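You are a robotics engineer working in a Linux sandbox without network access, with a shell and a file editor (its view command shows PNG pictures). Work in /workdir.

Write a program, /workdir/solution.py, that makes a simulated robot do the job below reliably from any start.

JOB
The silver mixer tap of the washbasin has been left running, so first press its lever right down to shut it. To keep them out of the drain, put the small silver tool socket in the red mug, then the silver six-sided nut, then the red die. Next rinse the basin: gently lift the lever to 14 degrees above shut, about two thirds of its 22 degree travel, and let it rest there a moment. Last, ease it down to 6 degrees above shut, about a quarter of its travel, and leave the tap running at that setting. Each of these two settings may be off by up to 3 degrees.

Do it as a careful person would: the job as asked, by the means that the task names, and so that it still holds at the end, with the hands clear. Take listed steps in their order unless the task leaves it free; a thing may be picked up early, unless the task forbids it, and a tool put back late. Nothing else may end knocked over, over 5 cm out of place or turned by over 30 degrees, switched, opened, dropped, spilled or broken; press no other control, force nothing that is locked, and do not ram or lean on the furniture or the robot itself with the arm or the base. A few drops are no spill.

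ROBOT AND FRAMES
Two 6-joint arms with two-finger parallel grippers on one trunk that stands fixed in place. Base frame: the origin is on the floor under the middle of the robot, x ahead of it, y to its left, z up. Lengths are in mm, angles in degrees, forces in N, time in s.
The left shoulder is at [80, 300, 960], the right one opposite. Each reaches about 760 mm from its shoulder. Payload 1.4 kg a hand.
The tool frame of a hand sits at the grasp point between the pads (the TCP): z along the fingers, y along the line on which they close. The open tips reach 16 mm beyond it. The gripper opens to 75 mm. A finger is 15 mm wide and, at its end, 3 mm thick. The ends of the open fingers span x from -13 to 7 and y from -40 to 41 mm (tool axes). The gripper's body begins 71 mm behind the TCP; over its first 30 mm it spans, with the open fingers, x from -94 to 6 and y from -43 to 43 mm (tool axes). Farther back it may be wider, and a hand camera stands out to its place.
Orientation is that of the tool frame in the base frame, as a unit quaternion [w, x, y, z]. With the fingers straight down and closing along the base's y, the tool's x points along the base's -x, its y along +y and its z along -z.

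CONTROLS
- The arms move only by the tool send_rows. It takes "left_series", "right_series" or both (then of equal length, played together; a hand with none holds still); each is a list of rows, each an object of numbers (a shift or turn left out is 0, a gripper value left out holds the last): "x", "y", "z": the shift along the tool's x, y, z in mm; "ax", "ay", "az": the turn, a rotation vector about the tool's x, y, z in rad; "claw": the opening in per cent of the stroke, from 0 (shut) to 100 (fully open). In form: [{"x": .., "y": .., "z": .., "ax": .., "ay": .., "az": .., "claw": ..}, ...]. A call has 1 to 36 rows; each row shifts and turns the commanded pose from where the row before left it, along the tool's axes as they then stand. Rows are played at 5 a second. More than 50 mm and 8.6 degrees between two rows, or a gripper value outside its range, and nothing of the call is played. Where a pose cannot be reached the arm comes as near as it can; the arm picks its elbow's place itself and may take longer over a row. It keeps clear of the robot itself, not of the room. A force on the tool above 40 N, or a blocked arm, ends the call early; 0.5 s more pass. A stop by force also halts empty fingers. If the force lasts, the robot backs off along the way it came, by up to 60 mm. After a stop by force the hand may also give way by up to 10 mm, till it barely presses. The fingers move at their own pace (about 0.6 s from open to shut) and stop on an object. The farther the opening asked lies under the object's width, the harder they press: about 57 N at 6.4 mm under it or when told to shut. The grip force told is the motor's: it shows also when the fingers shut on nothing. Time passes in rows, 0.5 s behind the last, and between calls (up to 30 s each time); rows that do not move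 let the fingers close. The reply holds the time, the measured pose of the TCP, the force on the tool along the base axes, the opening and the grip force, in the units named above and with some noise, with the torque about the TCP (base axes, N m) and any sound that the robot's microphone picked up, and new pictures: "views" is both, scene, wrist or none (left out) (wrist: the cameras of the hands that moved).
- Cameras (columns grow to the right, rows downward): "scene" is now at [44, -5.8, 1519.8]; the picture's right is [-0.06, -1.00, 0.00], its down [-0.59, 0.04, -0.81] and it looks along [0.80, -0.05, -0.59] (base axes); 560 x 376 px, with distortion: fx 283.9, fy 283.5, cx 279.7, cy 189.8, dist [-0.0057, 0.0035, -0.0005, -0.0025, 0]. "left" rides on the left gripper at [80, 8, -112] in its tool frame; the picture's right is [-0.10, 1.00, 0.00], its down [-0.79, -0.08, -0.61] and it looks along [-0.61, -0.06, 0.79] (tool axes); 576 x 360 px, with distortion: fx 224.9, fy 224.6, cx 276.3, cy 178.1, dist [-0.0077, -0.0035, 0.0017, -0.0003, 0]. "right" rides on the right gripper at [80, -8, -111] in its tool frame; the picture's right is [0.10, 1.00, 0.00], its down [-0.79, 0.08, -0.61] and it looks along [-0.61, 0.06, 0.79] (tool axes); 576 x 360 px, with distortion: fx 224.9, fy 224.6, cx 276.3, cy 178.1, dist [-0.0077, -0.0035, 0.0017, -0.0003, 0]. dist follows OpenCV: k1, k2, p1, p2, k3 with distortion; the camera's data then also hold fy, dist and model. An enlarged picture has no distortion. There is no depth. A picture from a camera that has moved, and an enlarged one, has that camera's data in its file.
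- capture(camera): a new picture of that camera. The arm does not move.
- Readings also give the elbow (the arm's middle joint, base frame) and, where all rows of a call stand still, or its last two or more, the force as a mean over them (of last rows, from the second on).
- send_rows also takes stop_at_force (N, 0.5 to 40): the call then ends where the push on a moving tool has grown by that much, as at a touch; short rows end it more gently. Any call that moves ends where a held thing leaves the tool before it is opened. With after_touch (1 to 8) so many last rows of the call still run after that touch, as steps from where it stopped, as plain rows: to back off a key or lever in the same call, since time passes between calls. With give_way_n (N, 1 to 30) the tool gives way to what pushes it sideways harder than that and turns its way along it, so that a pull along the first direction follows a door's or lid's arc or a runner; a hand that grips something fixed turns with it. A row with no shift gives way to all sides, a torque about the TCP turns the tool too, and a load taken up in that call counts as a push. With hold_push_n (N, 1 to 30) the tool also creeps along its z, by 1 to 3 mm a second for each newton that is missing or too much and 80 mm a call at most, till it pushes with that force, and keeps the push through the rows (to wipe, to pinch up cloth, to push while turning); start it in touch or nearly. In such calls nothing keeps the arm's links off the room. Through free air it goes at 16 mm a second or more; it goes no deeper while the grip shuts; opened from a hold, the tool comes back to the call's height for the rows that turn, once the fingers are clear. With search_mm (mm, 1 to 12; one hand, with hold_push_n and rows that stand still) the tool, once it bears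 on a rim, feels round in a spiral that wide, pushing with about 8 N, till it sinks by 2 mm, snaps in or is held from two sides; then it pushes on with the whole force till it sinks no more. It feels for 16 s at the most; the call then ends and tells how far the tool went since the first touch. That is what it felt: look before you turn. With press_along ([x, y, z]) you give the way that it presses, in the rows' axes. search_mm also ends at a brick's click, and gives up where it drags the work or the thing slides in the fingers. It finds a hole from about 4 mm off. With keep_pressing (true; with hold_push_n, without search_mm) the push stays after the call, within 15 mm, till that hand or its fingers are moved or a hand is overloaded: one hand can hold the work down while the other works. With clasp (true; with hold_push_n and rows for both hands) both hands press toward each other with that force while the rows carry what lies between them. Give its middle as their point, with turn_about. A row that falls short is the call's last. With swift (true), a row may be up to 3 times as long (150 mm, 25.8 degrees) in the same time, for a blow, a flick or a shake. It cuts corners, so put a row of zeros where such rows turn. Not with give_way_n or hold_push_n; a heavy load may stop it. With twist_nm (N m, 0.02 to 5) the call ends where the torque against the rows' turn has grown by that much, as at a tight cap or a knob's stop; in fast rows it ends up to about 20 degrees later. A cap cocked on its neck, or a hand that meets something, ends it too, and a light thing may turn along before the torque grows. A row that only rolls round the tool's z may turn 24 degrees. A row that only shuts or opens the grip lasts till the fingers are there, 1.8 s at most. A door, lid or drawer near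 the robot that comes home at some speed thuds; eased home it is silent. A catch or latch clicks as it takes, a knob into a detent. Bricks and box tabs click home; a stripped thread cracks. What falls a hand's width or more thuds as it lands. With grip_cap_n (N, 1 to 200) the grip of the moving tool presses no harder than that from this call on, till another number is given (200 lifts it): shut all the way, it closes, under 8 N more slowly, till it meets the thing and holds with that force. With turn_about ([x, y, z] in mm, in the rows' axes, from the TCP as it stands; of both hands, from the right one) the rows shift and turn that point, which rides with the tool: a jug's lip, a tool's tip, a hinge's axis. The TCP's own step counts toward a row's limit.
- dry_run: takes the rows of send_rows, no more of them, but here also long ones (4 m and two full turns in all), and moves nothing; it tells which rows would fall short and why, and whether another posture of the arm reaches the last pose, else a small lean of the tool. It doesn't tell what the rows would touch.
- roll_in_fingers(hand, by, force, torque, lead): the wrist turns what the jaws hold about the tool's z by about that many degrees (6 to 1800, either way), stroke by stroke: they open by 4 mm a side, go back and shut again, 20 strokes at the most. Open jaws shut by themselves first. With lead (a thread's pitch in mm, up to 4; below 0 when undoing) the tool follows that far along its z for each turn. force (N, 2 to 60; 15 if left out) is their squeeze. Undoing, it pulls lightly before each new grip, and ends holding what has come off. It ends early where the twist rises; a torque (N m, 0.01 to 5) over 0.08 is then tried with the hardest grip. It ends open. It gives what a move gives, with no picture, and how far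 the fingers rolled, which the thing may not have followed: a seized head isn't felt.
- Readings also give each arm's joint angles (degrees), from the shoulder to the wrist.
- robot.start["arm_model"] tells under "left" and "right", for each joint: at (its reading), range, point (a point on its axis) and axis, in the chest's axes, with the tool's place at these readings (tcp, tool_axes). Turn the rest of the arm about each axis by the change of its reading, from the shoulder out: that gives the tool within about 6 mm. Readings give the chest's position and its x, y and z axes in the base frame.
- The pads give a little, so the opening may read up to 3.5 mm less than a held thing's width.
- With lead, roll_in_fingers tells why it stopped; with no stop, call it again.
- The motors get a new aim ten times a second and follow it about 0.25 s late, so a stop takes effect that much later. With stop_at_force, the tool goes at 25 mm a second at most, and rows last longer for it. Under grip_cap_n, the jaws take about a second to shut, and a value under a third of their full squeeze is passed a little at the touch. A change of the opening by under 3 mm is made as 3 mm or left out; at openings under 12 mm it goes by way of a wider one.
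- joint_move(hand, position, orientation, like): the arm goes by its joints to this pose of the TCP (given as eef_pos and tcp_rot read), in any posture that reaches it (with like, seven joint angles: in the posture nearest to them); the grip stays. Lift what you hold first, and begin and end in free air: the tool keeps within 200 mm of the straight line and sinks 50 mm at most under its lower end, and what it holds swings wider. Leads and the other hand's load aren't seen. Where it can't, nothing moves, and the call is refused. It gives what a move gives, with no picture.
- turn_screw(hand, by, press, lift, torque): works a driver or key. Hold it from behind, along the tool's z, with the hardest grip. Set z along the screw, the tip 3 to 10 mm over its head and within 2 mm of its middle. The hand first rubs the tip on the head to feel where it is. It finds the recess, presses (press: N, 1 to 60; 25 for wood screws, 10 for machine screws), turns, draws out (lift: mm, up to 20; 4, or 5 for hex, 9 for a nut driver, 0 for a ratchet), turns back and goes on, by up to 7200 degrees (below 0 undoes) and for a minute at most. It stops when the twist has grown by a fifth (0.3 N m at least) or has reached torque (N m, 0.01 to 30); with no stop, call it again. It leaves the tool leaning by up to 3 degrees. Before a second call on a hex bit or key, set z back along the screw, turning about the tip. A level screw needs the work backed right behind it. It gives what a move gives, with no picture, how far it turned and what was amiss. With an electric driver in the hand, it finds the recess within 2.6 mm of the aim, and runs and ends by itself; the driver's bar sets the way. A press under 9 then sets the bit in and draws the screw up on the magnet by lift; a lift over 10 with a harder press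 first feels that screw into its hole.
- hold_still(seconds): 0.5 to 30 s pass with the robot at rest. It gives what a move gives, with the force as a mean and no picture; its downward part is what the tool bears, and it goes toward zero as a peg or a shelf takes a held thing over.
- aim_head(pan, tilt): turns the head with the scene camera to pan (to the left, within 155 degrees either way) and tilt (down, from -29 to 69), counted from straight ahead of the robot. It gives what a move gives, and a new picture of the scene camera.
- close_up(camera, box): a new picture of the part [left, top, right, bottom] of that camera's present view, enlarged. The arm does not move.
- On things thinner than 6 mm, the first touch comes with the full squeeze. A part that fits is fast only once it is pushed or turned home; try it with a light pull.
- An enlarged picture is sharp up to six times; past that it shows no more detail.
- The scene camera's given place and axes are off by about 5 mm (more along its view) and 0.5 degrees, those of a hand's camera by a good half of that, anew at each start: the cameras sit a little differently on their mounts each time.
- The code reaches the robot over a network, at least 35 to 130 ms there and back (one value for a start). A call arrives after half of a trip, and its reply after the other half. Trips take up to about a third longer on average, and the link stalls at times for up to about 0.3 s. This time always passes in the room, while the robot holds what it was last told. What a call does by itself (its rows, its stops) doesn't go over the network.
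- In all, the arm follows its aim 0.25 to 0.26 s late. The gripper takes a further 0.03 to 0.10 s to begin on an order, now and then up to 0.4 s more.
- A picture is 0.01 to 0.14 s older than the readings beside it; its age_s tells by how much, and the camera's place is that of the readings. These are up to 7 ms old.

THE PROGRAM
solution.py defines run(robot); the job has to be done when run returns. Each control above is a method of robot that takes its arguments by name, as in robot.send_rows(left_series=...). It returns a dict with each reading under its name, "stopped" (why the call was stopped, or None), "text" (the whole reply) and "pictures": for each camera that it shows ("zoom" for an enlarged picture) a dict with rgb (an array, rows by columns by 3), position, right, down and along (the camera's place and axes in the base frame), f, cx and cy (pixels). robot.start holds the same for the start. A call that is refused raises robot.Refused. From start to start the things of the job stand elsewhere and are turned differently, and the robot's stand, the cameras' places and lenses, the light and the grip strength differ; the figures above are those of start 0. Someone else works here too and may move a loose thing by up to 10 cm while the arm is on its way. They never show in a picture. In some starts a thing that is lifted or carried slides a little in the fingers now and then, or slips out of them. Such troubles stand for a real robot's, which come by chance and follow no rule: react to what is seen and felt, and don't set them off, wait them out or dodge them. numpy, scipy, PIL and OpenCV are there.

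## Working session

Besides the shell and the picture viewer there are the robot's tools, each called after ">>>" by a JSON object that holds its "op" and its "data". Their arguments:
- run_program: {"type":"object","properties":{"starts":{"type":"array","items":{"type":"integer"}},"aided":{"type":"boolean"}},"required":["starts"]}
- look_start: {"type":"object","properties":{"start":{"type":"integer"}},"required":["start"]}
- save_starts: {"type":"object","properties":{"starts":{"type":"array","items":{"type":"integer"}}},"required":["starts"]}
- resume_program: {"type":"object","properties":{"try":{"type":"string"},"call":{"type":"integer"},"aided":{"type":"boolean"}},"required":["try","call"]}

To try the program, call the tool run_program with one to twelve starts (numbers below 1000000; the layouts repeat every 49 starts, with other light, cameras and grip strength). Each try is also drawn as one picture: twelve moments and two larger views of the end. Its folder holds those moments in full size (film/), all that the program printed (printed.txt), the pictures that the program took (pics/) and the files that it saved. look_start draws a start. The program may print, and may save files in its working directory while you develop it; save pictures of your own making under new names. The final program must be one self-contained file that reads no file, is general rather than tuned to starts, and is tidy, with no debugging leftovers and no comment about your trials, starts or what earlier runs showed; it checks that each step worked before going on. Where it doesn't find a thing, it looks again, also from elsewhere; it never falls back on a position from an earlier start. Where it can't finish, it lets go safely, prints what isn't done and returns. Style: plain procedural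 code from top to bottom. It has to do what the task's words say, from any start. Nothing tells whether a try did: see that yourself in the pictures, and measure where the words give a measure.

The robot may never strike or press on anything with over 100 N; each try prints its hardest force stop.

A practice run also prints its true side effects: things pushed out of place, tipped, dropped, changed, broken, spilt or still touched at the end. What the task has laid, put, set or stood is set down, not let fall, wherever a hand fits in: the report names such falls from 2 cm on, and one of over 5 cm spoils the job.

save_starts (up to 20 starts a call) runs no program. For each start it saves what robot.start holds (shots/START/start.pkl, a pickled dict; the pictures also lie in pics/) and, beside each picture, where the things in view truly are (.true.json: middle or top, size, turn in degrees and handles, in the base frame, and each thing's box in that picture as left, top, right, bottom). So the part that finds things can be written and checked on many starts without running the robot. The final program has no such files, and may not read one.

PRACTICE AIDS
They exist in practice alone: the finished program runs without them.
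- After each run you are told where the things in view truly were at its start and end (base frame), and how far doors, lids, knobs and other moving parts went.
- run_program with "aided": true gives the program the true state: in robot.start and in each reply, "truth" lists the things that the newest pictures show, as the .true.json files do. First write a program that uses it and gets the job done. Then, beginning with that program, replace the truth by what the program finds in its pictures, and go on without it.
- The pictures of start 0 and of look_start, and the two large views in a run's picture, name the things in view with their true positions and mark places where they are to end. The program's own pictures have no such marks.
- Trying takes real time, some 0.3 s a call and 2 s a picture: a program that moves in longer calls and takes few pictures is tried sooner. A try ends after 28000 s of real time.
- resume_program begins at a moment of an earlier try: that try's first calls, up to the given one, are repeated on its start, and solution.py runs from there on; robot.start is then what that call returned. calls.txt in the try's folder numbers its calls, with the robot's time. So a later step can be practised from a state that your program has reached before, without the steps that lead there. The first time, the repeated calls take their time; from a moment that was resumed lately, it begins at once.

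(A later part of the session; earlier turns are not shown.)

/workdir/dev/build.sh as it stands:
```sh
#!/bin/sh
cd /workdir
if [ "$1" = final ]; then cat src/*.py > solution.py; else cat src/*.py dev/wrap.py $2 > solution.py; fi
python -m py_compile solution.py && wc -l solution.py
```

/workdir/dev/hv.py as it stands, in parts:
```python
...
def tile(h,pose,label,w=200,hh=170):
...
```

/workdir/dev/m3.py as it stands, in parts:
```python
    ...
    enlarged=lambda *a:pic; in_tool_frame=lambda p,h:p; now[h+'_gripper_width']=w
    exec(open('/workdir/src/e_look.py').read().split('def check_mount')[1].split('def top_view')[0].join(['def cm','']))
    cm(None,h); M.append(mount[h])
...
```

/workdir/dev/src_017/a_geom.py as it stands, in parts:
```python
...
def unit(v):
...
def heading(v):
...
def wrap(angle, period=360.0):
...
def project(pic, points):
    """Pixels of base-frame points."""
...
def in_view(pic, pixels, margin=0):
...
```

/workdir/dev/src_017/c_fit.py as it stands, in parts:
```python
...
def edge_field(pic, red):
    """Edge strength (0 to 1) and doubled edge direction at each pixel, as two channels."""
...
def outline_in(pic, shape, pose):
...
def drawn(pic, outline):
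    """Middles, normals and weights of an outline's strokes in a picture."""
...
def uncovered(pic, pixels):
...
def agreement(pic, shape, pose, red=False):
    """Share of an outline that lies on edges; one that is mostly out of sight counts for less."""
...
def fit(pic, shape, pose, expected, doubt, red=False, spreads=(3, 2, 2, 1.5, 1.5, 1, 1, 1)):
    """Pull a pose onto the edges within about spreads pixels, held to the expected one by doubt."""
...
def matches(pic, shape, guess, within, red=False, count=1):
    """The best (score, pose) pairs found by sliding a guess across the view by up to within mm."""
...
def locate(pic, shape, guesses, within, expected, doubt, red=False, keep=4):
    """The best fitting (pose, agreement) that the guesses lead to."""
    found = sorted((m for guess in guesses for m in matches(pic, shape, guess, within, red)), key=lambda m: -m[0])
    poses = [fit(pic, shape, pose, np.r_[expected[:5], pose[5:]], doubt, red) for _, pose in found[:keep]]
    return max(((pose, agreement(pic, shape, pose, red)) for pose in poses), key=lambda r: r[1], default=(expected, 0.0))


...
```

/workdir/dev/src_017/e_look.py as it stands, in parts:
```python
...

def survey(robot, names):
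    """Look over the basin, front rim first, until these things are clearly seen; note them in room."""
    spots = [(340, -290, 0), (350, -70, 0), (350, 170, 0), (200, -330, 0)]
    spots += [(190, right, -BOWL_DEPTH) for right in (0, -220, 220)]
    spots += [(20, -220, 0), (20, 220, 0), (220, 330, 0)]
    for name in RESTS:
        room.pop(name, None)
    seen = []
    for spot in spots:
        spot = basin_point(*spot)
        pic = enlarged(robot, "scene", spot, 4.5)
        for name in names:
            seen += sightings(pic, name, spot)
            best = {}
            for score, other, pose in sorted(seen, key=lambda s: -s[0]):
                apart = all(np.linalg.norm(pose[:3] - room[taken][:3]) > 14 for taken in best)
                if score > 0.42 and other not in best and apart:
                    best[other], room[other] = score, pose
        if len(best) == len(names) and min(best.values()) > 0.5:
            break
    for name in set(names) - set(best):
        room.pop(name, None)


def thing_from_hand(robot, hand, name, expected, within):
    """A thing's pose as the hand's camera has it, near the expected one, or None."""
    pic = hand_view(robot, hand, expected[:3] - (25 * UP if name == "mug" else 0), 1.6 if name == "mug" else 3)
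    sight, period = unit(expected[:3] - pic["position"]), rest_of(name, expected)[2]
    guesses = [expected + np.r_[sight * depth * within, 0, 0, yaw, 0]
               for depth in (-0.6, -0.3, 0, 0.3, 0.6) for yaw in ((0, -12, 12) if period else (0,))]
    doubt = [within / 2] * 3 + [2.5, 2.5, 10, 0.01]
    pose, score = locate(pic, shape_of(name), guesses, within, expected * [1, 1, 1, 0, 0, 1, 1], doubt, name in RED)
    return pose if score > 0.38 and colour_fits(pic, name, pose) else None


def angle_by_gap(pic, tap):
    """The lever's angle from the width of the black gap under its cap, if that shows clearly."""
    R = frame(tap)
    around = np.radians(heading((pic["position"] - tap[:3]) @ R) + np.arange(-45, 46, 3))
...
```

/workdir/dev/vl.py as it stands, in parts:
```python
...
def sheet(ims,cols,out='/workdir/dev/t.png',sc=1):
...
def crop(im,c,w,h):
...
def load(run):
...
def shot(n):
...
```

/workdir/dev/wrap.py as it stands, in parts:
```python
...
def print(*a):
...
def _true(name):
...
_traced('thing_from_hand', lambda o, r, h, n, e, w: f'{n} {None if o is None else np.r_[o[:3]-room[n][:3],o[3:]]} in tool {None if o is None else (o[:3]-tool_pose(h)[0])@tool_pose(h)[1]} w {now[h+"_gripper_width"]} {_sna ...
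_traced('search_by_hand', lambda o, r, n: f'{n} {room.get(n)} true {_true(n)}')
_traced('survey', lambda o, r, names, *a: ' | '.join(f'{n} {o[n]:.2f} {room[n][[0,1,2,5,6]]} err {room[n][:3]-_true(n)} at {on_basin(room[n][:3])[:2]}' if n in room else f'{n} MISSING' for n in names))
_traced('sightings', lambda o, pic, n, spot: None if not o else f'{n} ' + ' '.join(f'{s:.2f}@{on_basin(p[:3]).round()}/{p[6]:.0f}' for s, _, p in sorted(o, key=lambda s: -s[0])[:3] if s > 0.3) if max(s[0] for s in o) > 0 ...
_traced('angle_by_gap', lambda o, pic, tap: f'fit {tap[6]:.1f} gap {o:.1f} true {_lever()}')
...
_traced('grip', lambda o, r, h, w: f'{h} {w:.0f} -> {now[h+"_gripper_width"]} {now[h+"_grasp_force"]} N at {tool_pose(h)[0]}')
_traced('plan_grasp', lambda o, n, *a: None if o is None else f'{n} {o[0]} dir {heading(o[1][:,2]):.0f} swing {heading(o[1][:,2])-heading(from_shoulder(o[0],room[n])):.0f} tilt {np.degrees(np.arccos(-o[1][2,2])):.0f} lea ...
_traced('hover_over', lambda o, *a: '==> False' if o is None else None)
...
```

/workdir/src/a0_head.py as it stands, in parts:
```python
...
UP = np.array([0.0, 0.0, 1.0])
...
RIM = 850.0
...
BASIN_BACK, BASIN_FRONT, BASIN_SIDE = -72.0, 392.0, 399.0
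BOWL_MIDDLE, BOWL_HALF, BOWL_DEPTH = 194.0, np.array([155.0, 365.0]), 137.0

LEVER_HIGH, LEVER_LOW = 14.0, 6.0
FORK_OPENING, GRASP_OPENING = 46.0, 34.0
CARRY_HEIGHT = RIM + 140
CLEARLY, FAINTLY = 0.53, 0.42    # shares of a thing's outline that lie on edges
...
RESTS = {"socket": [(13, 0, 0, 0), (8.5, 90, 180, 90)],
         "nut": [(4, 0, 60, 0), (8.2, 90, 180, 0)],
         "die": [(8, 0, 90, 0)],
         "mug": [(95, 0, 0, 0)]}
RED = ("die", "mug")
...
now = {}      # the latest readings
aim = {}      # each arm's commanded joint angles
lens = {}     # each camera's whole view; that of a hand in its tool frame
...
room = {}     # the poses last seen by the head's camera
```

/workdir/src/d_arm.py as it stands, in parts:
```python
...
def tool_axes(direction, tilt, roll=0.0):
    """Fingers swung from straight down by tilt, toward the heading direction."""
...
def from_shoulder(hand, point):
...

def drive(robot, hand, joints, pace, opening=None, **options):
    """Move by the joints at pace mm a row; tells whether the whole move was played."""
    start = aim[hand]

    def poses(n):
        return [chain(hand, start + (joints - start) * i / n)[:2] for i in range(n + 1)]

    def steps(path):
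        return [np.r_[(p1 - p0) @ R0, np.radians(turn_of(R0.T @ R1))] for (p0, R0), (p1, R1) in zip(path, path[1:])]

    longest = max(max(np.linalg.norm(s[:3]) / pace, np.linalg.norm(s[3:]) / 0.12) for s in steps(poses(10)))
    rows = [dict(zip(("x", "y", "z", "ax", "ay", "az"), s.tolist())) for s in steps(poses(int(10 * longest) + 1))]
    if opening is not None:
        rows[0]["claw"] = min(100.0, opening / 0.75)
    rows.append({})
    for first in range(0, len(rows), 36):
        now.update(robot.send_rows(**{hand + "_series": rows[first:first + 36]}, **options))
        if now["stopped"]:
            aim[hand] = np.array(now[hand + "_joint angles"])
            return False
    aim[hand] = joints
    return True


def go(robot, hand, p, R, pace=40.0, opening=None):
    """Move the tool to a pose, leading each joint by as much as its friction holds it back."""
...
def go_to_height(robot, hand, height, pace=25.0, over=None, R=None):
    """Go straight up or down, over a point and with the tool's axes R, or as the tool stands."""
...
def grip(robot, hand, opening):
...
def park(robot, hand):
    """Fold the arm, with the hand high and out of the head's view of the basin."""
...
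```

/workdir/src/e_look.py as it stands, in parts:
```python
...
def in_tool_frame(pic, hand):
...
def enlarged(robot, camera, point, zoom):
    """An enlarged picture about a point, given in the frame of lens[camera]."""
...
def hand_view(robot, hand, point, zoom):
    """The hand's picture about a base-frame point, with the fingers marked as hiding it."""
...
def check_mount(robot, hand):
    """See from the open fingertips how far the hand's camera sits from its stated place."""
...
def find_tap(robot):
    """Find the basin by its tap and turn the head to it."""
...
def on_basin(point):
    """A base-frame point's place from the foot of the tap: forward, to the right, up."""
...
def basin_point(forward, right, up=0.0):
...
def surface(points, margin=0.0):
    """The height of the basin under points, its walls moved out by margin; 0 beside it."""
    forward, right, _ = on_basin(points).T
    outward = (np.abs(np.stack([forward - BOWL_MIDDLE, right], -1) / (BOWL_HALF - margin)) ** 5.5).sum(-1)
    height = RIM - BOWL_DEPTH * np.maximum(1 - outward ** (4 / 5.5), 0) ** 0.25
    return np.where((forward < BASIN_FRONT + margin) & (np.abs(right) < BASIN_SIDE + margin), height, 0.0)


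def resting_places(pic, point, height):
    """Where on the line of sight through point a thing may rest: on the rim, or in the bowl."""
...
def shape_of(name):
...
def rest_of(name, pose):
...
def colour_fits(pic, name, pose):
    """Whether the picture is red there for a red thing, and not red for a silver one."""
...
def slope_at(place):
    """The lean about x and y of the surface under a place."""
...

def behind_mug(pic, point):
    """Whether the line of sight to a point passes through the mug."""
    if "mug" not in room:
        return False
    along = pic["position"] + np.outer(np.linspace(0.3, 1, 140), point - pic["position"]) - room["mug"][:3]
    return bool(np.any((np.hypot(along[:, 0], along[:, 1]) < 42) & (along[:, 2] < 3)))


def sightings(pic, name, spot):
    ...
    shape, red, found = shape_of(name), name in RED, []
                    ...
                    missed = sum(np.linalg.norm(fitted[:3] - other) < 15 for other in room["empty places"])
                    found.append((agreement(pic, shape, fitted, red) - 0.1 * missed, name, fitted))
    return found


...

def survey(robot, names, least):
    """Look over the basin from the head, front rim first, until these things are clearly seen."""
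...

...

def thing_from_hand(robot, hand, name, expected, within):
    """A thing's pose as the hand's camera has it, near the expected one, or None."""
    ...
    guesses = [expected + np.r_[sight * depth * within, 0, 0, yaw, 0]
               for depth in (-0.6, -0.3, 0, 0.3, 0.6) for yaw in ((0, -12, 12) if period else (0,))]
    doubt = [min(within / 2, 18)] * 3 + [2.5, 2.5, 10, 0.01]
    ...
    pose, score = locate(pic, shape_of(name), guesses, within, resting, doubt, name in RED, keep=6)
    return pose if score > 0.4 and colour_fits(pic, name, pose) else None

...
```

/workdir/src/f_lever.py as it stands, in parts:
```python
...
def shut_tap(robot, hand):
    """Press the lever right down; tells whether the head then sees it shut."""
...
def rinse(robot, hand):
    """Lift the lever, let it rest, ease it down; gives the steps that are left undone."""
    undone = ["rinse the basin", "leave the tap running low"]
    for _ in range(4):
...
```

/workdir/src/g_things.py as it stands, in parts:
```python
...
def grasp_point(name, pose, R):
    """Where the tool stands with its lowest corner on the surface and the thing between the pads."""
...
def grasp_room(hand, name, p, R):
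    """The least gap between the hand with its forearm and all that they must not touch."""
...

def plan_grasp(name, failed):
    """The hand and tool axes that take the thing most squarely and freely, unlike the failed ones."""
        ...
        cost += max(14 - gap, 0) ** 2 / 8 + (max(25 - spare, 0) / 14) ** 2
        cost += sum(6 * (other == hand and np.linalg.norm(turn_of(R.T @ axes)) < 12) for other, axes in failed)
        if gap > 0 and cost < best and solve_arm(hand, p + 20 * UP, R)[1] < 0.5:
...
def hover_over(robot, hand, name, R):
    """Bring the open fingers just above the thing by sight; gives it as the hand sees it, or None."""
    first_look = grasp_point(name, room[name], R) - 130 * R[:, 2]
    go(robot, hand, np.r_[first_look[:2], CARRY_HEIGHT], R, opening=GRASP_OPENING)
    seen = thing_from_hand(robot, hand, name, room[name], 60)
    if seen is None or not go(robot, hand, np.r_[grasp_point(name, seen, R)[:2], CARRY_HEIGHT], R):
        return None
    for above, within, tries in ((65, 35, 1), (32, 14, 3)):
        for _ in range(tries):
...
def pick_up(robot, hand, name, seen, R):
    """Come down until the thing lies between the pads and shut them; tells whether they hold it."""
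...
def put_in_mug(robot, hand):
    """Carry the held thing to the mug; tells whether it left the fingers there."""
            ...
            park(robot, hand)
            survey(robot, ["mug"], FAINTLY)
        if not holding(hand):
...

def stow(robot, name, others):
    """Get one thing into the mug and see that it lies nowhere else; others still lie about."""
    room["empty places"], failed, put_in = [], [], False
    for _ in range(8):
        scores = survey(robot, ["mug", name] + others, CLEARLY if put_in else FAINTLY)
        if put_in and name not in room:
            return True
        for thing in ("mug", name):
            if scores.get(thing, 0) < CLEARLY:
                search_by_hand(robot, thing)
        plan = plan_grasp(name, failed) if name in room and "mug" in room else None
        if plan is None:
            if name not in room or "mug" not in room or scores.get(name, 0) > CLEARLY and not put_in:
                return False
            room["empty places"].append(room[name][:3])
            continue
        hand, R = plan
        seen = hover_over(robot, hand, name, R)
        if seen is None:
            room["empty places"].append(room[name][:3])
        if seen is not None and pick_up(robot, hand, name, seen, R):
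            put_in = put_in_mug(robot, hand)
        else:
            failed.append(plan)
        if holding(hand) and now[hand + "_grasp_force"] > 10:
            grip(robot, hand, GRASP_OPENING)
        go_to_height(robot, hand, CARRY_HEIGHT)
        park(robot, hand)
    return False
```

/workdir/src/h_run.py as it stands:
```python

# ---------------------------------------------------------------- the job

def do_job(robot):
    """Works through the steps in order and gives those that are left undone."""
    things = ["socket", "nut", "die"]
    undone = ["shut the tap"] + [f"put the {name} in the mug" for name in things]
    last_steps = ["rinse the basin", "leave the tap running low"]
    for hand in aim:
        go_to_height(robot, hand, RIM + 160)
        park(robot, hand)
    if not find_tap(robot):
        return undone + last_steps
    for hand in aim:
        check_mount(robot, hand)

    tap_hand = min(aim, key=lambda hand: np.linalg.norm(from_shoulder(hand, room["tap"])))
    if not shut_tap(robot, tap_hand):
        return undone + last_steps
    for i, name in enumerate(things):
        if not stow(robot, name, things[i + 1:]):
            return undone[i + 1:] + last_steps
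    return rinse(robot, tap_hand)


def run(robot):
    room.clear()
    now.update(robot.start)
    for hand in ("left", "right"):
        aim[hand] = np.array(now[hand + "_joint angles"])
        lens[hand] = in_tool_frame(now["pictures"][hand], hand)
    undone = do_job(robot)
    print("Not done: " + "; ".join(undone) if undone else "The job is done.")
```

View /workdir/dev/t.png

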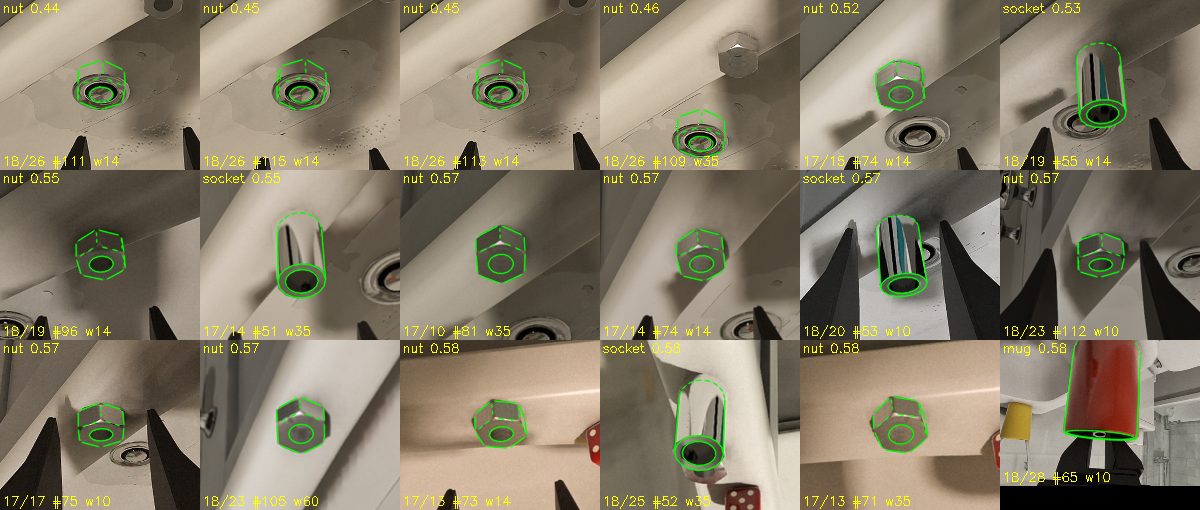

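```bash
cd /workdir && cp -r src dev/src_018 && python - <<'EOF'
import re
def sub(f,a,b):
    s=open(f).read(); assert s.count(a)==1,(f,a,s.count(a)); open(f,'w').write(s.replace(a,b))
sub('src/c_fit.py','''    """The best fitting (pose, agreement) that the guesses lead to."""
    found = sorted((m for guess in guesses for m in matches(pic, shape, guess, within, red)), key=lambda m: -m[0])
    poses = [fit(pic, shape, pose, np.r_[expected[:5], pose[5:]], doubt, red) for _, pose in found[:keep]]
    return max(((pose, agreement(pic, shape, pose, red)) for pose in poses), key=lambda r: r[1], default=(expected, 0.0))
''','''    """The best (pose, score) that the guesses lead to; a pose far from the expected one scores less."""
    found = sorted((m for guess in guesses for m in matches(pic, shape, guess, within, red)), key=lambda m: -m[0])
    best = expected, 0.0
    for pose in [pose for _, pose in found[:keep]] + [guesses[0]]:
        pose = fit(pic, shape, pose, np.r_[expected[:5], pose[5:]], doubt, red)
        score = agreement(pic, shape, pose, red) - 0.06 * np.sum((pose - expected)[:3] ** 2) / within ** 2
        if score > best[1]:
            best = pose, score
    return best
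''')
sub('src/e_look.py','''    return np.where((forward < BASIN_FRONT + margin) & (np.abs(right) < BASIN_SIDE + margin), height, 0.0)
''','''    within = (forward > BASIN_BACK) & (forward < BASIN_FRONT + margin) & (np.abs(right) < BASIN_SIDE + margin)
    return np.where(within, height, 0.0)
''')
s=open('src/e_look.py').read()
a=s.index('def behind_mug'); b=s.index('def survey')
s=s[:a]+'''def past_mug(eye, point):
    """By how much the line of sight to a point passes the mug."""
    if "mug" not in room:
        return np.inf
    along = np.linspace(eye, point, 200) - room["mug"][:3]
    return np.maximum(np.hypot(along[:, 0], along[:, 1]) - 39, along[:, 2]).min()


def stands_out(pic, outline):
    """How much more the picture differs from its surround within an outline than beside it."""
    middle, _, weight = drawn(pic, outline)
    outside = np.ones(pic["rgb"].shape[:2], np.uint8)
    cv2.fillConvexPoly(outside, cv2.convexHull(np.round(middle[weight > 0]).astype(np.int32)), 0)
    away = cv2.distanceTransform(outside, cv2.DIST_L2, 3) * np.linalg.norm(outline[0, 0] - pic["position"]) / pic["f"]
    within, beside = (np.log(pic["rgb"][part] + 25.0) for part in (away == 0, (away > 2) & (away < 7)))
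    shares = [np.minimum(np.abs(part - np.percentile(beside, 60, 0)).max(1) / 0.25, 1).mean() for part in (within, beside)]
    return shares[0] - shares[1]


def likeness(pic, name, pose):
    """How surely the thing is at this pose; odd poses and places that were found empty score less."""
    outline = outline_in(pic, shape_of(name), pose)
    score = agreement(pic, shape_of(name), pose, name in RED)
    if score < FAINTLY or not colour_fits(pic, name, pose):
        return 0.0
    if name != "mug" and (not uncovered(pic, drawn(pic, outline)[0]).all() or past_mug(pic["position"], pose[:3]) < 3):
        return 0.0
    if name not in RED:
        score -= 0.4 * max(0.55 - stands_out(pic, outline), 0) + 0.08 * (name == "nut" and pose[6] > 45)
    missed = sum(np.linalg.norm(pose[:3] - place) < 15 for place in room["empty places"])
    return score - 0.03 * (pose[2] < RIM) - 0.06 * missed


def sightings(pic, name, spot):
    """(score, pose) pairs for what looks like this thing in a picture of a spot."""
    shape, red, found = shape_of(name), name in RED, []
    for height, tipped, period, _ in RESTS[name]:
        guesses = [np.r_[spot + height * UP, 0, 0, yaw, tipped] for yaw in range(0, max(period, 1), 15)]
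        likely = sorted((m for guess in guesses for m in matches(pic, shape, guess, 400, red, 6)), key=lambda m: -m[0])
        tried = []
        for _, pose in likely:
            if len(tried) == 5 or any(np.linalg.norm(pose[:3] - other) < 8 for other in tried):
                continue
            places = resting_places(pic, pose[:3], height)
            if places and colour_fits(pic, name, pose):
                tried.append(pose[:3])
                for place in places:
                    guess = np.r_[place, slope_at(place), pose[5:]]
                    fitted = fit(pic, shape, guess, guess, [30, 30, 1, 0.2, 0.2, 20, 0.01], red)
                    found.append((likeness(pic, name, fitted), fitted))
    return found


def note_best(name, seen, eye, taken):
    """Note in room the best sighting that is not part of a thing in taken; gives its score."""
    room.pop(name, None)
    for score, pose in sorted(seen, key=lambda s: -s[0]):
        apart = [np.linalg.norm(np.cross(room[other][:3] - pose[:3], unit(pose[:3] - eye))) for other in taken]
        if score > FAINTLY and min(apart, default=np.inf) > 15:
            room[name] = pose
            return score
    return 0.0


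'''+s[b:]
a=s.index('def survey'); b=s.index('def thing_from_hand')
s=s[:a]+'''def survey(robot, names):
    """Look over the basin from the head, front rim first, until these things are clearly seen; gives their scores."""
    spots = [(340, -290, 0), (350, -90, 0), (350, 130, 0), (200, -330, 0)]
    spots += [(190, right, -BOWL_DEPTH) for right in (0, -220, 220)]
    spots += [(20, -220, 0), (20, 220, 0), (280, 330, 0)]
    for name in RESTS:
        room.pop(name, None)
    seen = {name: [] for name in names}
    for spot in spots:
        spot = basin_point(*spot)
        pic, scores = enlarged(robot, "scene", spot, 4.5), {}
        for name in names:
            seen[name] += sightings(pic, name, spot)
            taken = [other for other in scores if other != "mug" and scores[other] > CLEARLY]
            scores[name] = note_best(name, seen[name], pic["position"], taken)
        if min(scores.values()) > CLEARLY:
            break
    return scores


def search_by_hand(robot, name, score):
    """Look down from the hands on the rim and on the near side of the bowl, which hides from the head."""
    spots = [(275, right, -BOWL_DEPTH) for right in (0, -190, 190)] + [(360, right, 0) for right in (-100, -280, 100)]
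    for spot in spots[3:] if name == "mug" else spots:
        spot = basin_point(*spot)
        hand = min(aim, key=lambda hand: np.linalg.norm(from_shoulder(hand, spot)))
        R = tool_axes(heading(from_shoulder(hand, spot)), 40, 80)
        go(robot, hand, np.r_[spot[:2], CARRY_HEIGHT + 30], R, opening=75)
        pic = hand_view(robot, hand, spot, 2.2 if spot[2] < RIM else 1.5)
        park(robot, hand)
        for better, pose in sightings(pic, name, spot):
            if better > max(score, FAINTLY):
                score, room[name] = better, pose
        if score > CLEARLY:
            return


'''+s[b:]
s=s.replace('''for depth in (-0.6, -0.3, 0, 0.3, 0.6) for yaw''','''for depth in (0, -0.3, 0.3, -0.6, 0.6) for yaw''')
s=s.replace('''return pose if score > 0.4 and colour_fits''','''return pose if score > FAINTLY and colour_fits''')
open('src/e_look.py','w').write(s)
sub('src/g_things.py','((65, 35, 1), (32, 14, 3))','((65, 26, 1), (32, 14, 3))')
EOF
cat > dev/s7.py <<'EOF'
exec(open('/workdir/dev/vl.py').read())
D=pickle.load(open('/workdir/dev/surv.pkl','rb'))
C=pickle.load(open('/workdir/dev/cand0.pkl','rb'))+pickle.load(open('/workdir/dev/cand1.pkl','rb')); C.sort(key=lambda c:c['k'])
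last=None
for c in C:
    d=D[c['k']]
    if c['k']!=last:
        pic=dict(d['pic']); last=c['k']; room.clear(); room['tap']=d['tap']; room['empty places']=[]
        t=d['T']['mug']; cc=np.array(t['centre']); dd=unit((np.array(t['handles'][0])-cc)*[1,1,0]); room['mug']=np.r_[(cc-19.5*dd)[:2],945,0,0,0,0]
    c['s']=likeness(pic,c['name'],c['pose'])
np.set_printoptions(precision=2)
for name in ('socket','nut','die'):
    best={}
    for k,d in enumerate(D):
        if name not in d['gone'] and in_view(d['pic'],project(d['pic'],d['T'][name]['centre']),40): best[k]=0
    for c in C:
        if c['name']==name and c['on']==name and c['k'] in best and c['s']>best[c['k']]: best[c['k']]=c['s']
    print(name,'true',len(best),np.sort(list(best.values()))[:12],np.median(list(best.values())))
    print('   clutter',[(round(c['s'],2),c['at'].round().astype(int).tolist()) for c in sorted([c for c in C if c['name']==name and c['on'] is None],key=lambda c:-c['s'])[:8]])
    print('   others',[(round(c['s'],2),c['on']) for c in sorted([c for c in C if c['name']==name and c['on'] not in(name,None)],key=lambda c:-c['s'])[:6]])
EOF
python dev/s7.py 2>&1 | sed 's/np.float64//g'
```

```text
socket true 32 [0.57 0.6  0.61 0.61 0.61 0.62 0.62 0.62 0.62 0.62 0.63 0.63] 0.6528305306706976
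   clutter [((0.49), [395, 328, 6]), ((0.49), [395, 328, 6]), ((0.45), [-9, 305, 8]), ((0.45), [401, 324, 7]), ((0.45), [401, 324, 7]), ((0.45), [-47, 308, 7]), ((0.44), [1, 330, 9]), ((0.44), [-43, 304, 9])]
   others [((0.43), 'nut'), ((0.42), 'nut'), ((0.4), 'nut'), ((0.38), 'nut'), (0.0, 'nut'), (0.0, 'nut')]
nut true 93 [0.57 0.58 0.59 0.59 0.59 0.6  0.61 0.61 0.61 0.61 0.61 0.61] 0.660518791620393
   clutter [((0.53), [-28, 379, 8]), ((0.53), [-28, 379, 8]), ((0.5), [-29, 377, 8]), ((0.5), [-29, 377, 8]), ((0.46), [127, -407, 8]), ((0.43), [123, -409, 8]), ((0.42), [-30, 112, 4]), ((0.42), [-30, 112, 4])]
   others [((0.56), 'socket'), ((0.56), 'socket'), ((0.55), 'socket'), ((0.52), 'socket'), ((0.5), 'socket'), ((0.5), 'socket')]
die true 121 [0.67 0.67 0.67 0.69 0.69 0.69 0.7  0.7  0.7  0.7  0.7  0.7 ] 0.7927497935439624
   clutter [(0.0, [308, -394, 8]), (0.0, [308, -395, 8])]
   others []
```

```bash
cd /workdir && python - <<'EOF'
def sub(f,a,b):
    s=open(f).read(); assert s.count(a)==1,(f,a,s.count(a)); open(f,'w').write(s.replace(a,b))
sub('src/e_look.py','''    spots = [(340, -290, 0), (350, -90, 0), (350, 130, 0), (200, -330, 0)]
    spots += [(190, right, -BOWL_DEPTH) for right in (0, -220, 220)]
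    spots += [(20, -220, 0), (20, 220, 0), (280, 330, 0)]
''','''    spots = [(340, -290, 0), (350, -90, 0), (350, 130, 0), (200, -330, 0), (260, 330, 0)]
    spots += [(170, right, -BOWL_DEPTH) for right in (0, -220, 220)]
''')
sub('src/g_things.py','''def plan_grasp(name, failed):''','''def first_look(p, R):
    """Where the tool stands, at carrying height, to see a thing that it is to take at p."""
    return np.r_[(p - 130 * R[:, 2])[:2], CARRY_HEIGHT]


def view_room(hand, name, p, R):
    """By how much the hand's camera looks past the mug at the thing, all the way down to it."""
    stands = [first_look(p, R)] + [p + above * UP for above in (65, 32, 0)]
    return min(past_mug(stand + R @ lens[hand]["position"], room[name][:3]) for stand in stands)


def plan_grasp(name, failed):''')
sub('src/g_things.py','''        cost += sum(6 * (other''','''        cost += min(max(18 - view_room(hand, name, p, R), 0), 20) ** 2 / 12
        cost += sum(6 * (other''')
sub('src/g_things.py','''    first_look = grasp_point(name, room[name], R) - 130 * R[:, 2]
    go(robot, hand, np.r_[first_look[:2], CARRY_HEIGHT], R, opening=GRASP_OPENING)
''','''    go(robot, hand, first_look(grasp_point(name, room[name], R), R), R, opening=GRASP_OPENING)
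''')
sub('src/d_arm.py','''    rows = [dict(zip(("x", "y", "z", "ax", "ay", "az"), s.tolist())) for s in steps(poses(int(10 * longest) + 1))]
''','''    count = int(10 * longest) + 1
    rows = [dict(zip(("x", "y", "z", "ax", "ay", "az"), s.tolist())) for s in steps(poses(count))]
''')
sub('src/d_arm.py','''        now.update(robot.send_rows(**{hand + "_series": rows[first:first + 36]}, **options))
        if now["stopped"]:
            aim[hand] = np.array(now[hand + "_joint angles"])
            return False
    aim[hand] = joints
    return True
''','''        try:
            now.update(robot.send_rows(**{hand + "_series": rows[first:first + 36]}))
        except robot.Refused:
            return False
        if now["stopped"]:
            aim[hand] = np.array(now[hand + "_joint angles"])
            return False
        aim[hand] = start + (joints - start) * min((first + 36) / count, 1)
    return True
''')
sub('src/d_arm.py','def drive(robot, hand, joints, pace, opening=None, **options):','def drive(robot, hand, joints, pace, opening=None):')
EOF
cat dev/p1.py
```

```text
from vl import *
for n in [int(a) for a in sys.argv[1:]]:
    st,T=shot(n); now.update(st); T=load(glob.glob(f'/workdir/runs/01[67]_start{n}')[0].split('/')[-1])[5]['T']
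    for h in ('left','right'): aim[h]=np.array(now[h+'_joint angles'])
    room['tap']=truetap(T)
    for k,t in (('socket','socket'),('nut','nut'),('die','dice')): room[k]=np.r_[T[t]['centre'],0,0,T[t]['yaw']+(30 if k=='nut' else 0),0]
    t=T['mug']; c=np.array(t['centre']); d=unit((np.array(t['handles'][0])-c)*[1,1,0]); room['mug']=np.r_[(c-19.5*d)[:2],945,0,0,0,0]
    for k in ('socket','nut','die'):
        t=time.time(); o=plan_grasp(k,[])
        if o is None: print(n,k,None); continue
        p=grasp_point(k,room[k],o[1]); r=plan_release(o[0],25)
        print(n,k,f'{o[0]} swing {heading(o[1][:,2])-heading(from_shoulder(o[0],room[k])):.0f} tilt {np.degrees(np.arccos(-o[1][2,2])):.0f} lean {np.degrees(np.arcsin(o[1][2,1])):.0f} gap {grasp_room(o[0],k,p,o[1]):.0f}','G',(room[k][:3]-p)@o[1],'q4 %.0f'%solve_arm(o[0],p,o[1])[0][3],'release',r[0]+r[1]@[0,0,16],round(np.degrees(np.arccos(-r[1][2,2]))),'%.1fs'%(time.time()-t))
        room.pop(k)
```

```bash
cd /workdir && cat > dev/mkrooms.py <<'EOF'
exec(open('/workdir/dev/vl.py').read())
D=pickle.load(open('/workdir/dev/surv.pkl','rb')); R={}
for d in D:
    n=int(d['run'].split('start')[1]); T=d['T']
    if n in R: continue
    r={'tap':d['tap']}
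    for k in ('socket','nut','die'): r[k]=np.r_[T[k]['centre'],0,0,T[k].get('yaw',0)+(30 if k=='nut' else 0),0]
    t=T['mug']; c=np.array(t['centre']); dd=unit((np.array(t['handles'][0])-c)*[1,1,0]); r['mug']=np.r_[(c-19.5*dd)[:2],945,0,0,0,0]
    st=shot(n)[0]; R[n]=(r,st)
pickle.dump(R,open('/workdir/dev/rooms.pkl','wb')); print(sorted(R))
EOF
python dev/mkrooms.py; cat > dev/p4.py <<'EOF'
from vl import *
RM=pickle.load(open('/workdir/dev/rooms.pkl','rb'))
def setup(n):
    r,st=RM[n]; room.clear(); room.update(r); now.update(st)
    for h in ('left','right'): aim[h]=np.array(now[h+'_joint angles']); lens[h]=in_tool_frame(now['pictures'][h],h)
def show(k,o):
    if o is None: return 'None'
    h,R=o; p=grasp_point(k,room[k],R); _,_,period,across=rest_of(k,room[k])
    d=heading(R[:,1])-90
    return f'{h[0]} sw{wrap(d-heading(from_shoulder(h,room[k]))):4.0f} t{np.degrees(np.arcsin(R[2,0])):3.0f} l{np.degrees(np.arcsin(R[2,1])):3.0f} ask{abs(wrap(d+90-room[k][5]-across,period)) if period else 0:3.0f} gap{grasp_room(h,k,p,R):3.0f} view{view_room(h,k,p,R):3.0f}'
if __name__=='__main__':
  for n in [int(a) for a in sys.argv[1:]] or sorted(RM):
    setup(n); out=[]
    for k in ('socket','nut','die'):
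        out.append(show(k,plan_grasp(k,[]))); room.pop(k)
    print(n,' | '.join(out))
EOF
cd dev; time python p4.py
```

```text
[0, 1, 2, 3, 4, 5, 6, 7, 8, 9, 10, 11, 12, 13, 14, 15, 16, 17, 18, 19, 20, 21, 22, 23, 24, 25, 26, 27, 28, 29]
0 l sw -42 t-15 l  9 ask  0 gap 11 view 37 | l sw   7 t-40 l  0 ask  2 gap 44 view162 | r sw  28 t-40 l  0 ask  0 gap 14 view 39
1 l sw   0 t-25 l  0 ask  0 gap 19 view127 | l sw  21 t-30 l  0 ask  4 gap 71 view214 | l sw -21 t-25 l  0 ask  3 gap 18 view 63
2 r sw   0 t-25 l  0 ask  0 gap 52 view243 | r sw  28 t-35 l  0 ask  1 gap 21 view 79 | r sw  21 t-40 l  0 ask  7 gap 11 view 41
3 r sw   0 t-25 l  0 ask  0 gap 52 view215 | r sw -14 t-35 l  0 ask  2 gap 13 view 76 | r sw -14 t-45 l  0 ask  6 gap 13 view 32
4 l sw   0 t-30 l  0 ask  0 gap 49 view145 | l sw   7 t-30 l  0 ask  4 gap 11 view 76 | l sw  35 t-49 l  9 ask  5 gap 11 view 30
5 l sw   0 t-25 l  0 ask  0 gap 35 view133 | l sw -42 t -5 l  0 ask  8 gap 12 view 23 | l sw  56 t-50 l  0 ask  6 gap 14 view 32
6 l sw   0 t-25 l  0 ask  0 gap 14 view 94 | l sw  42 t-45 l  0 ask  5 gap 13 view 50 | l sw -35 t-25 l  0 ask  7 gap 30 view 60
7 l sw   0 t-25 l  0 ask  0 gap 52 view163 | l sw   7 t-25 l  0 ask  2 gap 20 view 90 | l sw  35 t-49 l  9 ask  0 gap 14 view 35
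8 l sw   0 t-25 l  0 ask  0 gap 26 view119 | l sw   7 t-20 l  0 ask  1 gap 14 view 74 | r sw  14 t-45 l  0 ask  1 gap 17 view 34
9 l sw   0 t-35 l  0 ask  0 gap 23 view129 | l sw  35 t-30 l  0 ask  8 gap 10 view 83 | l sw  56 t-45 l  0 ask  1 gap 13 view 38
10 l sw   0 t-25 l  0 ask  0 gap 24 view 86 | l sw   0 t-30 l  0 ask  3 gap 50 view144 | r sw  42 t-44 l -9 ask  7 gap 13 view 25
11 l sw   0 t-50 l  0 ask  0 gap 36 view189 | l sw  -7 t-40 l  0 ask  1 gap 11 view 73 | l sw -21 t-30 l  0 ask  0 gap 47 view 80
12 l sw   0 t-30 l  0 ask  0 gap 13 view140 | l sw  21 t-25 l  0 ask  3 gap 14 view120 | l sw -35 t-20 l  0 ask  4 gap 11 view 40
13 l sw   0 t-25 l  0 ask  0 gap 35 view142 | l sw  28 t-40 l  0 ask  2 gap 11 view 78 | l sw  56 t-45 l  0 ask  1 gap 13 view 33
14 l sw   0 t-30 l  0 ask  0 gap 44 view150 | l sw -14 t-25 l  0 ask  3 gap 27 view 73 | r sw  14 t-45 l  0 ask  7 gap 13 view 28
15 l sw   0 t-35 l  0 ask  0 gap 31 view171 | l sw   7 t-25 l  0 ask  2 gap 52 view135 | r sw  42 t-45 l  0 ask  0 gap 10 view 29
16 r sw   0 t-25 l  0 ask  0 gap 19 view136 | r sw  14 t-25 l  0 ask  3 gap 15 view 81 | r sw  35 t-40 l  0 ask  0 gap 11 view 40
17 l sw   0 t-30 l  0 ask  0 gap 16 view120 | l sw -21 t-25 l  0 ask  3 gap 13 view 60 | r sw   0 t-50 l  0 ask  3 gap 13 view 31
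18 l sw   0 t-30 l  0 ask  0 gap 30 view143 | l sw   7 t-25 l  0 ask  8 gap 12 view 86 | l sw  21 t-39 l  9 ask  2 gap 13 view 41
19 l sw   0 t-25 l  0 ask  0 gap 21 view122 | l sw   0 t-25 l  0 ask  1 gap 15 view 74 | r sw  35 t-44 l -9 ask 13 gap 13 view 24
20 l sw   0 t-25 l  0 ask  0 gap 46 view150 | l sw   0 t-15 l  0 ask  1 gap 14 view 74 | l sw  63 t-45 l  0 ask  7 gap 14 view 36
21 l sw -14 t-30 l  0 ask  0 gap 14 view102 | l sw -21 t-45 l  0 ask  0 gap 10 view 57 | l sw  35 t-25 l  0 ask  3 gap 52 view108
22 l sw -35 t-30 l  9 ask  0 gap 13 view 53 | l sw -14 t-35 l  0 ask  3 gap 28 view109 | l sw  21 t-25 l  0 ask  3 gap 39 view 89
23 l sw -28 t-25 l  0 ask  0 gap 13 view 73 | l sw -21 t-25 l  0 ask  4 gap 44 view 76 | l sw  28 t-39 l  9 ask  2 gap 14 view 41
24 l sw  21 t-30 l  0 ask  0 gap 12 view 86 | l sw  14 t-40 l  0 ask  1 gap 44 view146 | l sw  28 t-39 l  9 ask  0 gap 13 view 41
25 r sw  35 t-30 l  0 ask  0 gap 14 view110 | l sw  -7 t-20 l  0 ask  6 gap  6 view 67 | l sw  21 t-45 l  0 ask  2 gap 12 view 53
26 l sw   0 t-40 l  0 ask  0 gap 35 view155 | l sw   0 t-30 l  0 ask  3 gap 30 view 95 | r sw  -7 t-45 l  0 ask  3 gap 13 view 34
27 l sw -28 t-30 l  0 ask  0 gap 13 view 76 | l sw  28 t-25 l  0 ask  1 gap 31 view108 | l sw  21 t-39 l  9 ask  1 gap 13 view 41
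28 r sw   0 t-25 l  0 ask  0 gap 32 view154 | r sw  56 t-25 l  0 ask  2 gap 16 view 80 | l sw  28 t-39 l  9 ask  2 gap 14 view 41
29 l sw -35 t-35 l  9 ask  0 gap 11 view 44 | r sw  56 t-35 l  0 ask  0 gap 13 view 79 | l sw  42 t-45 l  0 ask  4 gap 13 view 51
real	0m10.178s
user	0m10.250s
sys	0m0.063s
```

```bash
cd /workdir && python - <<'EOF'
def sub(f,a,b):
    s=open(f).read(); assert s.count(a)==1,(f,a,s.count(a)); open(f,'w').write(s.replace(a,b))
s=open('src/g_things.py').read()
s=s[:s.index('def stow')]+'''def stow(robot, name, others):
    """Get one thing into the mug and see that it lies nowhere else; others still lie about."""
    room["empty places"], failed, put_in = [], [], False
    for _ in range(8):
        scores = survey(robot, ["mug", name] + others)
        if put_in and scores[name] < CLEARLY:
            return True
        for thing in ("mug", name):
            if scores[thing] < CLEARLY:
                scores[thing] = search_by_hand(robot, thing, scores[thing])
        if name not in room or "mug" not in room:
            return False
        plan = plan_grasp(name, failed)
        seen = None if plan is None else hover_over(robot, plan[0], name, plan[1])
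        if seen is None and (put_in or scores[name] < CLEARLY):
            room["empty places"].append(room[name][:3])
        elif plan is None:
            return False
        if plan is not None:
            hand, R = plan
            if seen is not None and pick_up(robot, hand, name, seen, R):
                put_in = put_in_mug(robot, hand)
            else:
                failed.append(plan)
            if now[hand + "_grasp_force"] > 10:
                grip(robot, hand, GRASP_OPENING)
            go_to_height(robot, hand, CARRY_HEIGHT)
            park(robot, hand)
    return False
'''
s=s.replace('survey(robot, ["mug"], FAINTLY)','survey(robot, ["mug"])')
open('src/g_things.py','w').write(s)
sub('src/e_look.py','''        if score > CLEARLY:
            return

''','''        if score > CLEARLY:
            break
    return score

''')
sub('src/e_look.py','0.06 * missed','0.1 * missed')
open('src/h_run.py','w').write('''

# ---------------------------------------------------------------- the job

def do_job(robot):
    """Works through the steps in order and gives those that are left undone."""
    things = ["socket", "nut", "die"]
    undone = ["shut the tap", *(f"put the {name} in the mug" for name in things), *RINSING]
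    for hand in aim:
        go_to_height(robot, hand, RIM + 160)
        park(robot, hand)
    if not find_tap(robot):
        return undone
    for hand in aim:
        check_mount(robot, hand)

    tap_hand = min(aim, key=lambda hand: np.linalg.norm(from_shoulder(hand, room["tap"])))
    if not shut_tap(robot, tap_hand):
        return undone
    undone.pop(0)

    # The water stays off while a thing is seen lying about; one that is lost holds nothing up.
    for i, name in enumerate(things):
        if stow(robot, name, things[i + 1:]):
            undone.remove(f"put the {name} in the mug")
        elif name in room:
            return undone
    return undone[:-len(RINSING)] + rinse(robot, tap_hand)


def run(robot):
    room.clear()
    now.update(robot.start)
    for hand in ("left", "right"):
        aim[hand] = np.array(now[hand + "_joint angles"])
        lens[hand] = in_tool_frame(now["pictures"][hand], hand)
    undone = do_job(robot)
    print("Not done: " + "; ".join(undone) if undone else "The job is done.")
''')
sub('src/f_lever.py','''    undone = ["rinse the basin", "leave the tap running low"]''','''    undone = list(RINSING)''')
sub('src/a0_head.py','''LEVER_HIGH, LEVER_LOW = 14.0, 6.0
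''','''LEVER_HIGH, LEVER_LOW = 14.0, 6.0
RINSING = ("rinse the basin", "leave the tap running low")
''')
s=open('dev/wrap.py').read()
s=s.replace("lambda o, r, n: f'{n} {room.get(n)} true {_true(n)}')","lambda o, r, n, s: f'{n} {o:.2f} {on_basin(room[n][:3]) if n in room else None} true {on_basin(_true(n))}')")
s=s.replace("""f'{n} {o[n]:.2f} {room[n][[0,1,2,5,6]]} err {room[n][:3]-_true(n)} at {on_basin(room[n][:3])[:2]}' if n in room else f'{n} MISSING'""","""f'{n} {o[n]:.2f} {on_basin(room[n][:3]).round().astype(int).tolist()}/{room[n][5]:.0f}/{room[n][6]:.0f} e{np.linalg.norm(room[n][:3]-_true(n)):.0f}' if n in room else f'{n} MISSING'""")
s=s.replace("for s, _, p in sorted(o","for s, p in sorted(o")
s=s.replace("""f'{n} {o[0]} dir {heading(o[1][:,2]):.0f} swing {heading(o[1][:,2])-heading(from_shoulder(o[0],room[n])):.0f}""","""f'{n} {o[0]} swing {wrap(heading(o[1][:,1])-90-heading(from_shoulder(o[0],room[n]))):.0f}""")
open('dev/wrap.py','w').write(s)
EOF
cat > dev/h3.py <<'EOF'
exec(open('/workdir/dev/hv.py').read())
np.set_printoptions(precision=2)
bad=[];false=[]
for k,h in enumerate(H):
    if k%2!=int(sys.argv[1]) or h['name']=='mug' and k%6>1: continue
    room.clear(); room.update(h['room']); pic=dict(h['pic'])
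    hand_view=lambda *a: pic; tool_pose=lambda hand: h['tool']; lens[h['hand']]={'position':np.array([80,0,-112.])}
    w={35:26}.get(h['within'],h['within'])
    o=thing_from_hand(None,h['hand'],h['name'],h['expected'],w)
    if not h['real']: false.append(o is not None); continue
    if (o is None)!=(h['old'] is None) or o is not None and np.linalg.norm(o[:3]-h['old'][:3])>2.5:
        print(h['run'],h['i'],h['name'],w,None if o is None else o[:3]-h['expected'][:3],None if h['old'] is None else h['old'][:3]-h['expected'][:3])
print('false accepted',sum(false),len(false))
EOF
python dev/h3.py 0 & python dev/h3.py 1; wait
```

```text
017_start17 92 die 26 [-5.83 -8.26 -1.42] [ -9.12 -10.85   0.58]
018_start26 109 nut 26 None [-15.87 -10.23  46.07]
017_start2 48 socket 26 [ 4.71 -2.3   3.25] [10.2  -1.38 -1.37]
false accepted 15 23
018_start26 111 nut 14 None [-7.86 -9.39  6.96]
018_start28 52 socket 26 [0.07 2.05 2.41] [-2.28  1.18  4.55]
017_start10 102 die 26 [-7.93  2.48  7.98] [-12.19   2.4    9.45]
false accepted 17 24
```

```bash
cd /workdir && cat > dev/h4.py <<'EOF'
exec(open('/workdir/dev/hv.py').read())
np.set_printoptions(precision=2)
ims=[]
_locate=locate
for h in H:
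    if (h['run'],h['i']) in (('018_start26',109),('017_start2',48),('017_start17',92),('017_start10',102)):
        room.clear(); room.update(h['room']); pic=dict(h['pic'])
        hand_view=lambda *a: pic; tool_pose=lambda hand: h['tool']; lens[h['hand']]={'position':np.array([80,0,-112.])}
        last=[]
        def locate(*a,**k): last[:]=_locate(*a,**k); return tuple(last)
        thing_from_hand(None,h['hand'],h['name'],h['expected'],26)
        ims+= [tile(h,last[0],f'new {last[1]:.2f}',300,240),tile(h,h['old'],f"old {agreement(pic,shape_of(h['name']),h['old'],h['name'] in RED):.2f}",300,240)]
        if h['i']==109:
            f=edge_field(pic,False); cen=project(pic,last[0][:3])
            e=np.uint8(np.clip(np.hypot(f[...,0],f[...,1]),0,1)*255); extra=[cv2.resize(crop(x,cen,150,120),None,fx=2,fy=2) for x in (pic['rgb'],np.dstack([e]*3))]
sheet(ims+extra,4)
EOF
python dev/h4.py
```

```text
(no output)
```

View /workdir/dev/t.png

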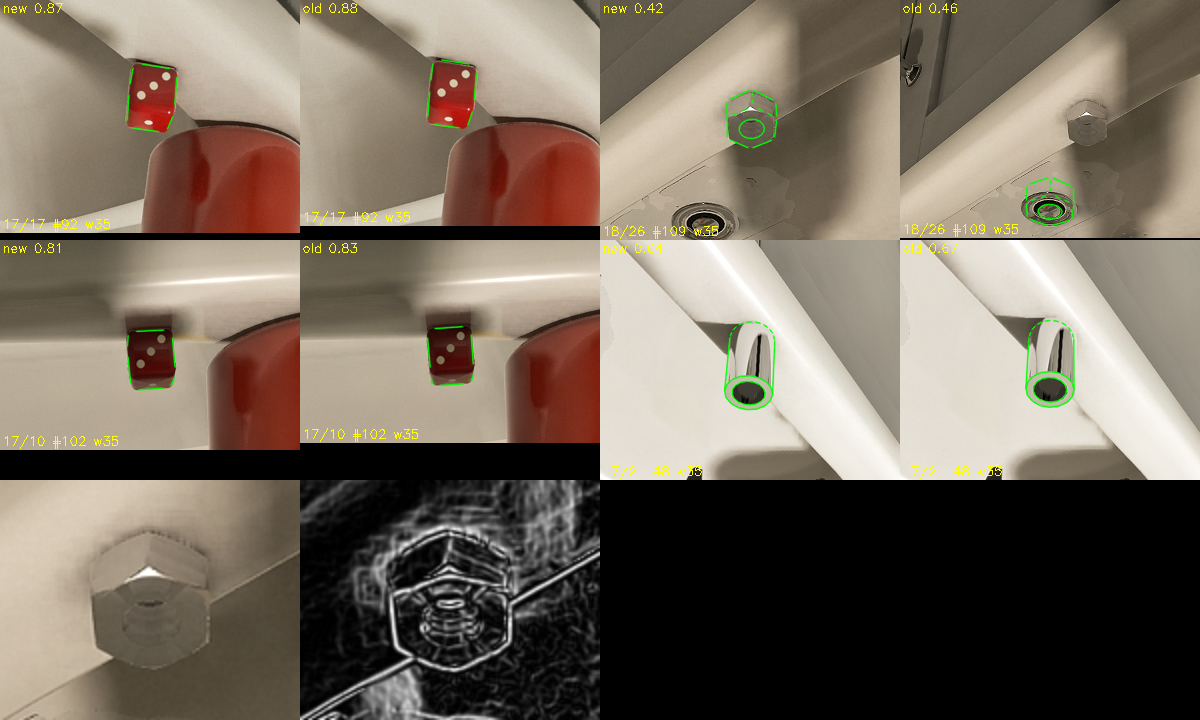

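```bash
cd /workdir && python - <<'EOF'
def sub(f,a,b):
    s=open(f).read(); assert s.count(a)==1,(f,a,s.count(a)); open(f,'w').write(s.replace(a,b))
sub('src/c_fit.py','0.06 * np.sum((pose - expected)[:3] ** 2) / within ** 2','0.05 * (np.linalg.norm((pose - expected)[:3]) / within) ** 4')
sub('src/e_look.py','''    return pose if score > FAINTLY and colour_fits''','''    return pose if score > (FAINTLY if within > 30 else 0.33) and colour_fits''')
EOF
(python dev/h3.py 0 & python dev/h3.py 1; wait); dev/build.sh dev
```

```text
017_start17 92 die 26 [-5.83 -8.26 -1.42] [ -9.12 -10.85   0.58]
018_start26 109 nut 26 [-3.25 -0.19  3.39] [-15.87 -10.23  46.07]
017_start2 48 socket 26 [ 4.71 -2.3   3.25] [10.2  -1.38 -1.37]
false accepted 17 23
017_start11 52 socket 10 [ 3.49 -7.99  3.67] [  5.52 -10.16   3.53]
018_start28 52 socket 26 [0.07 2.05 2.41] [-2.28  1.18  4.55]
false accepted 20 24
1241 solution.py
```

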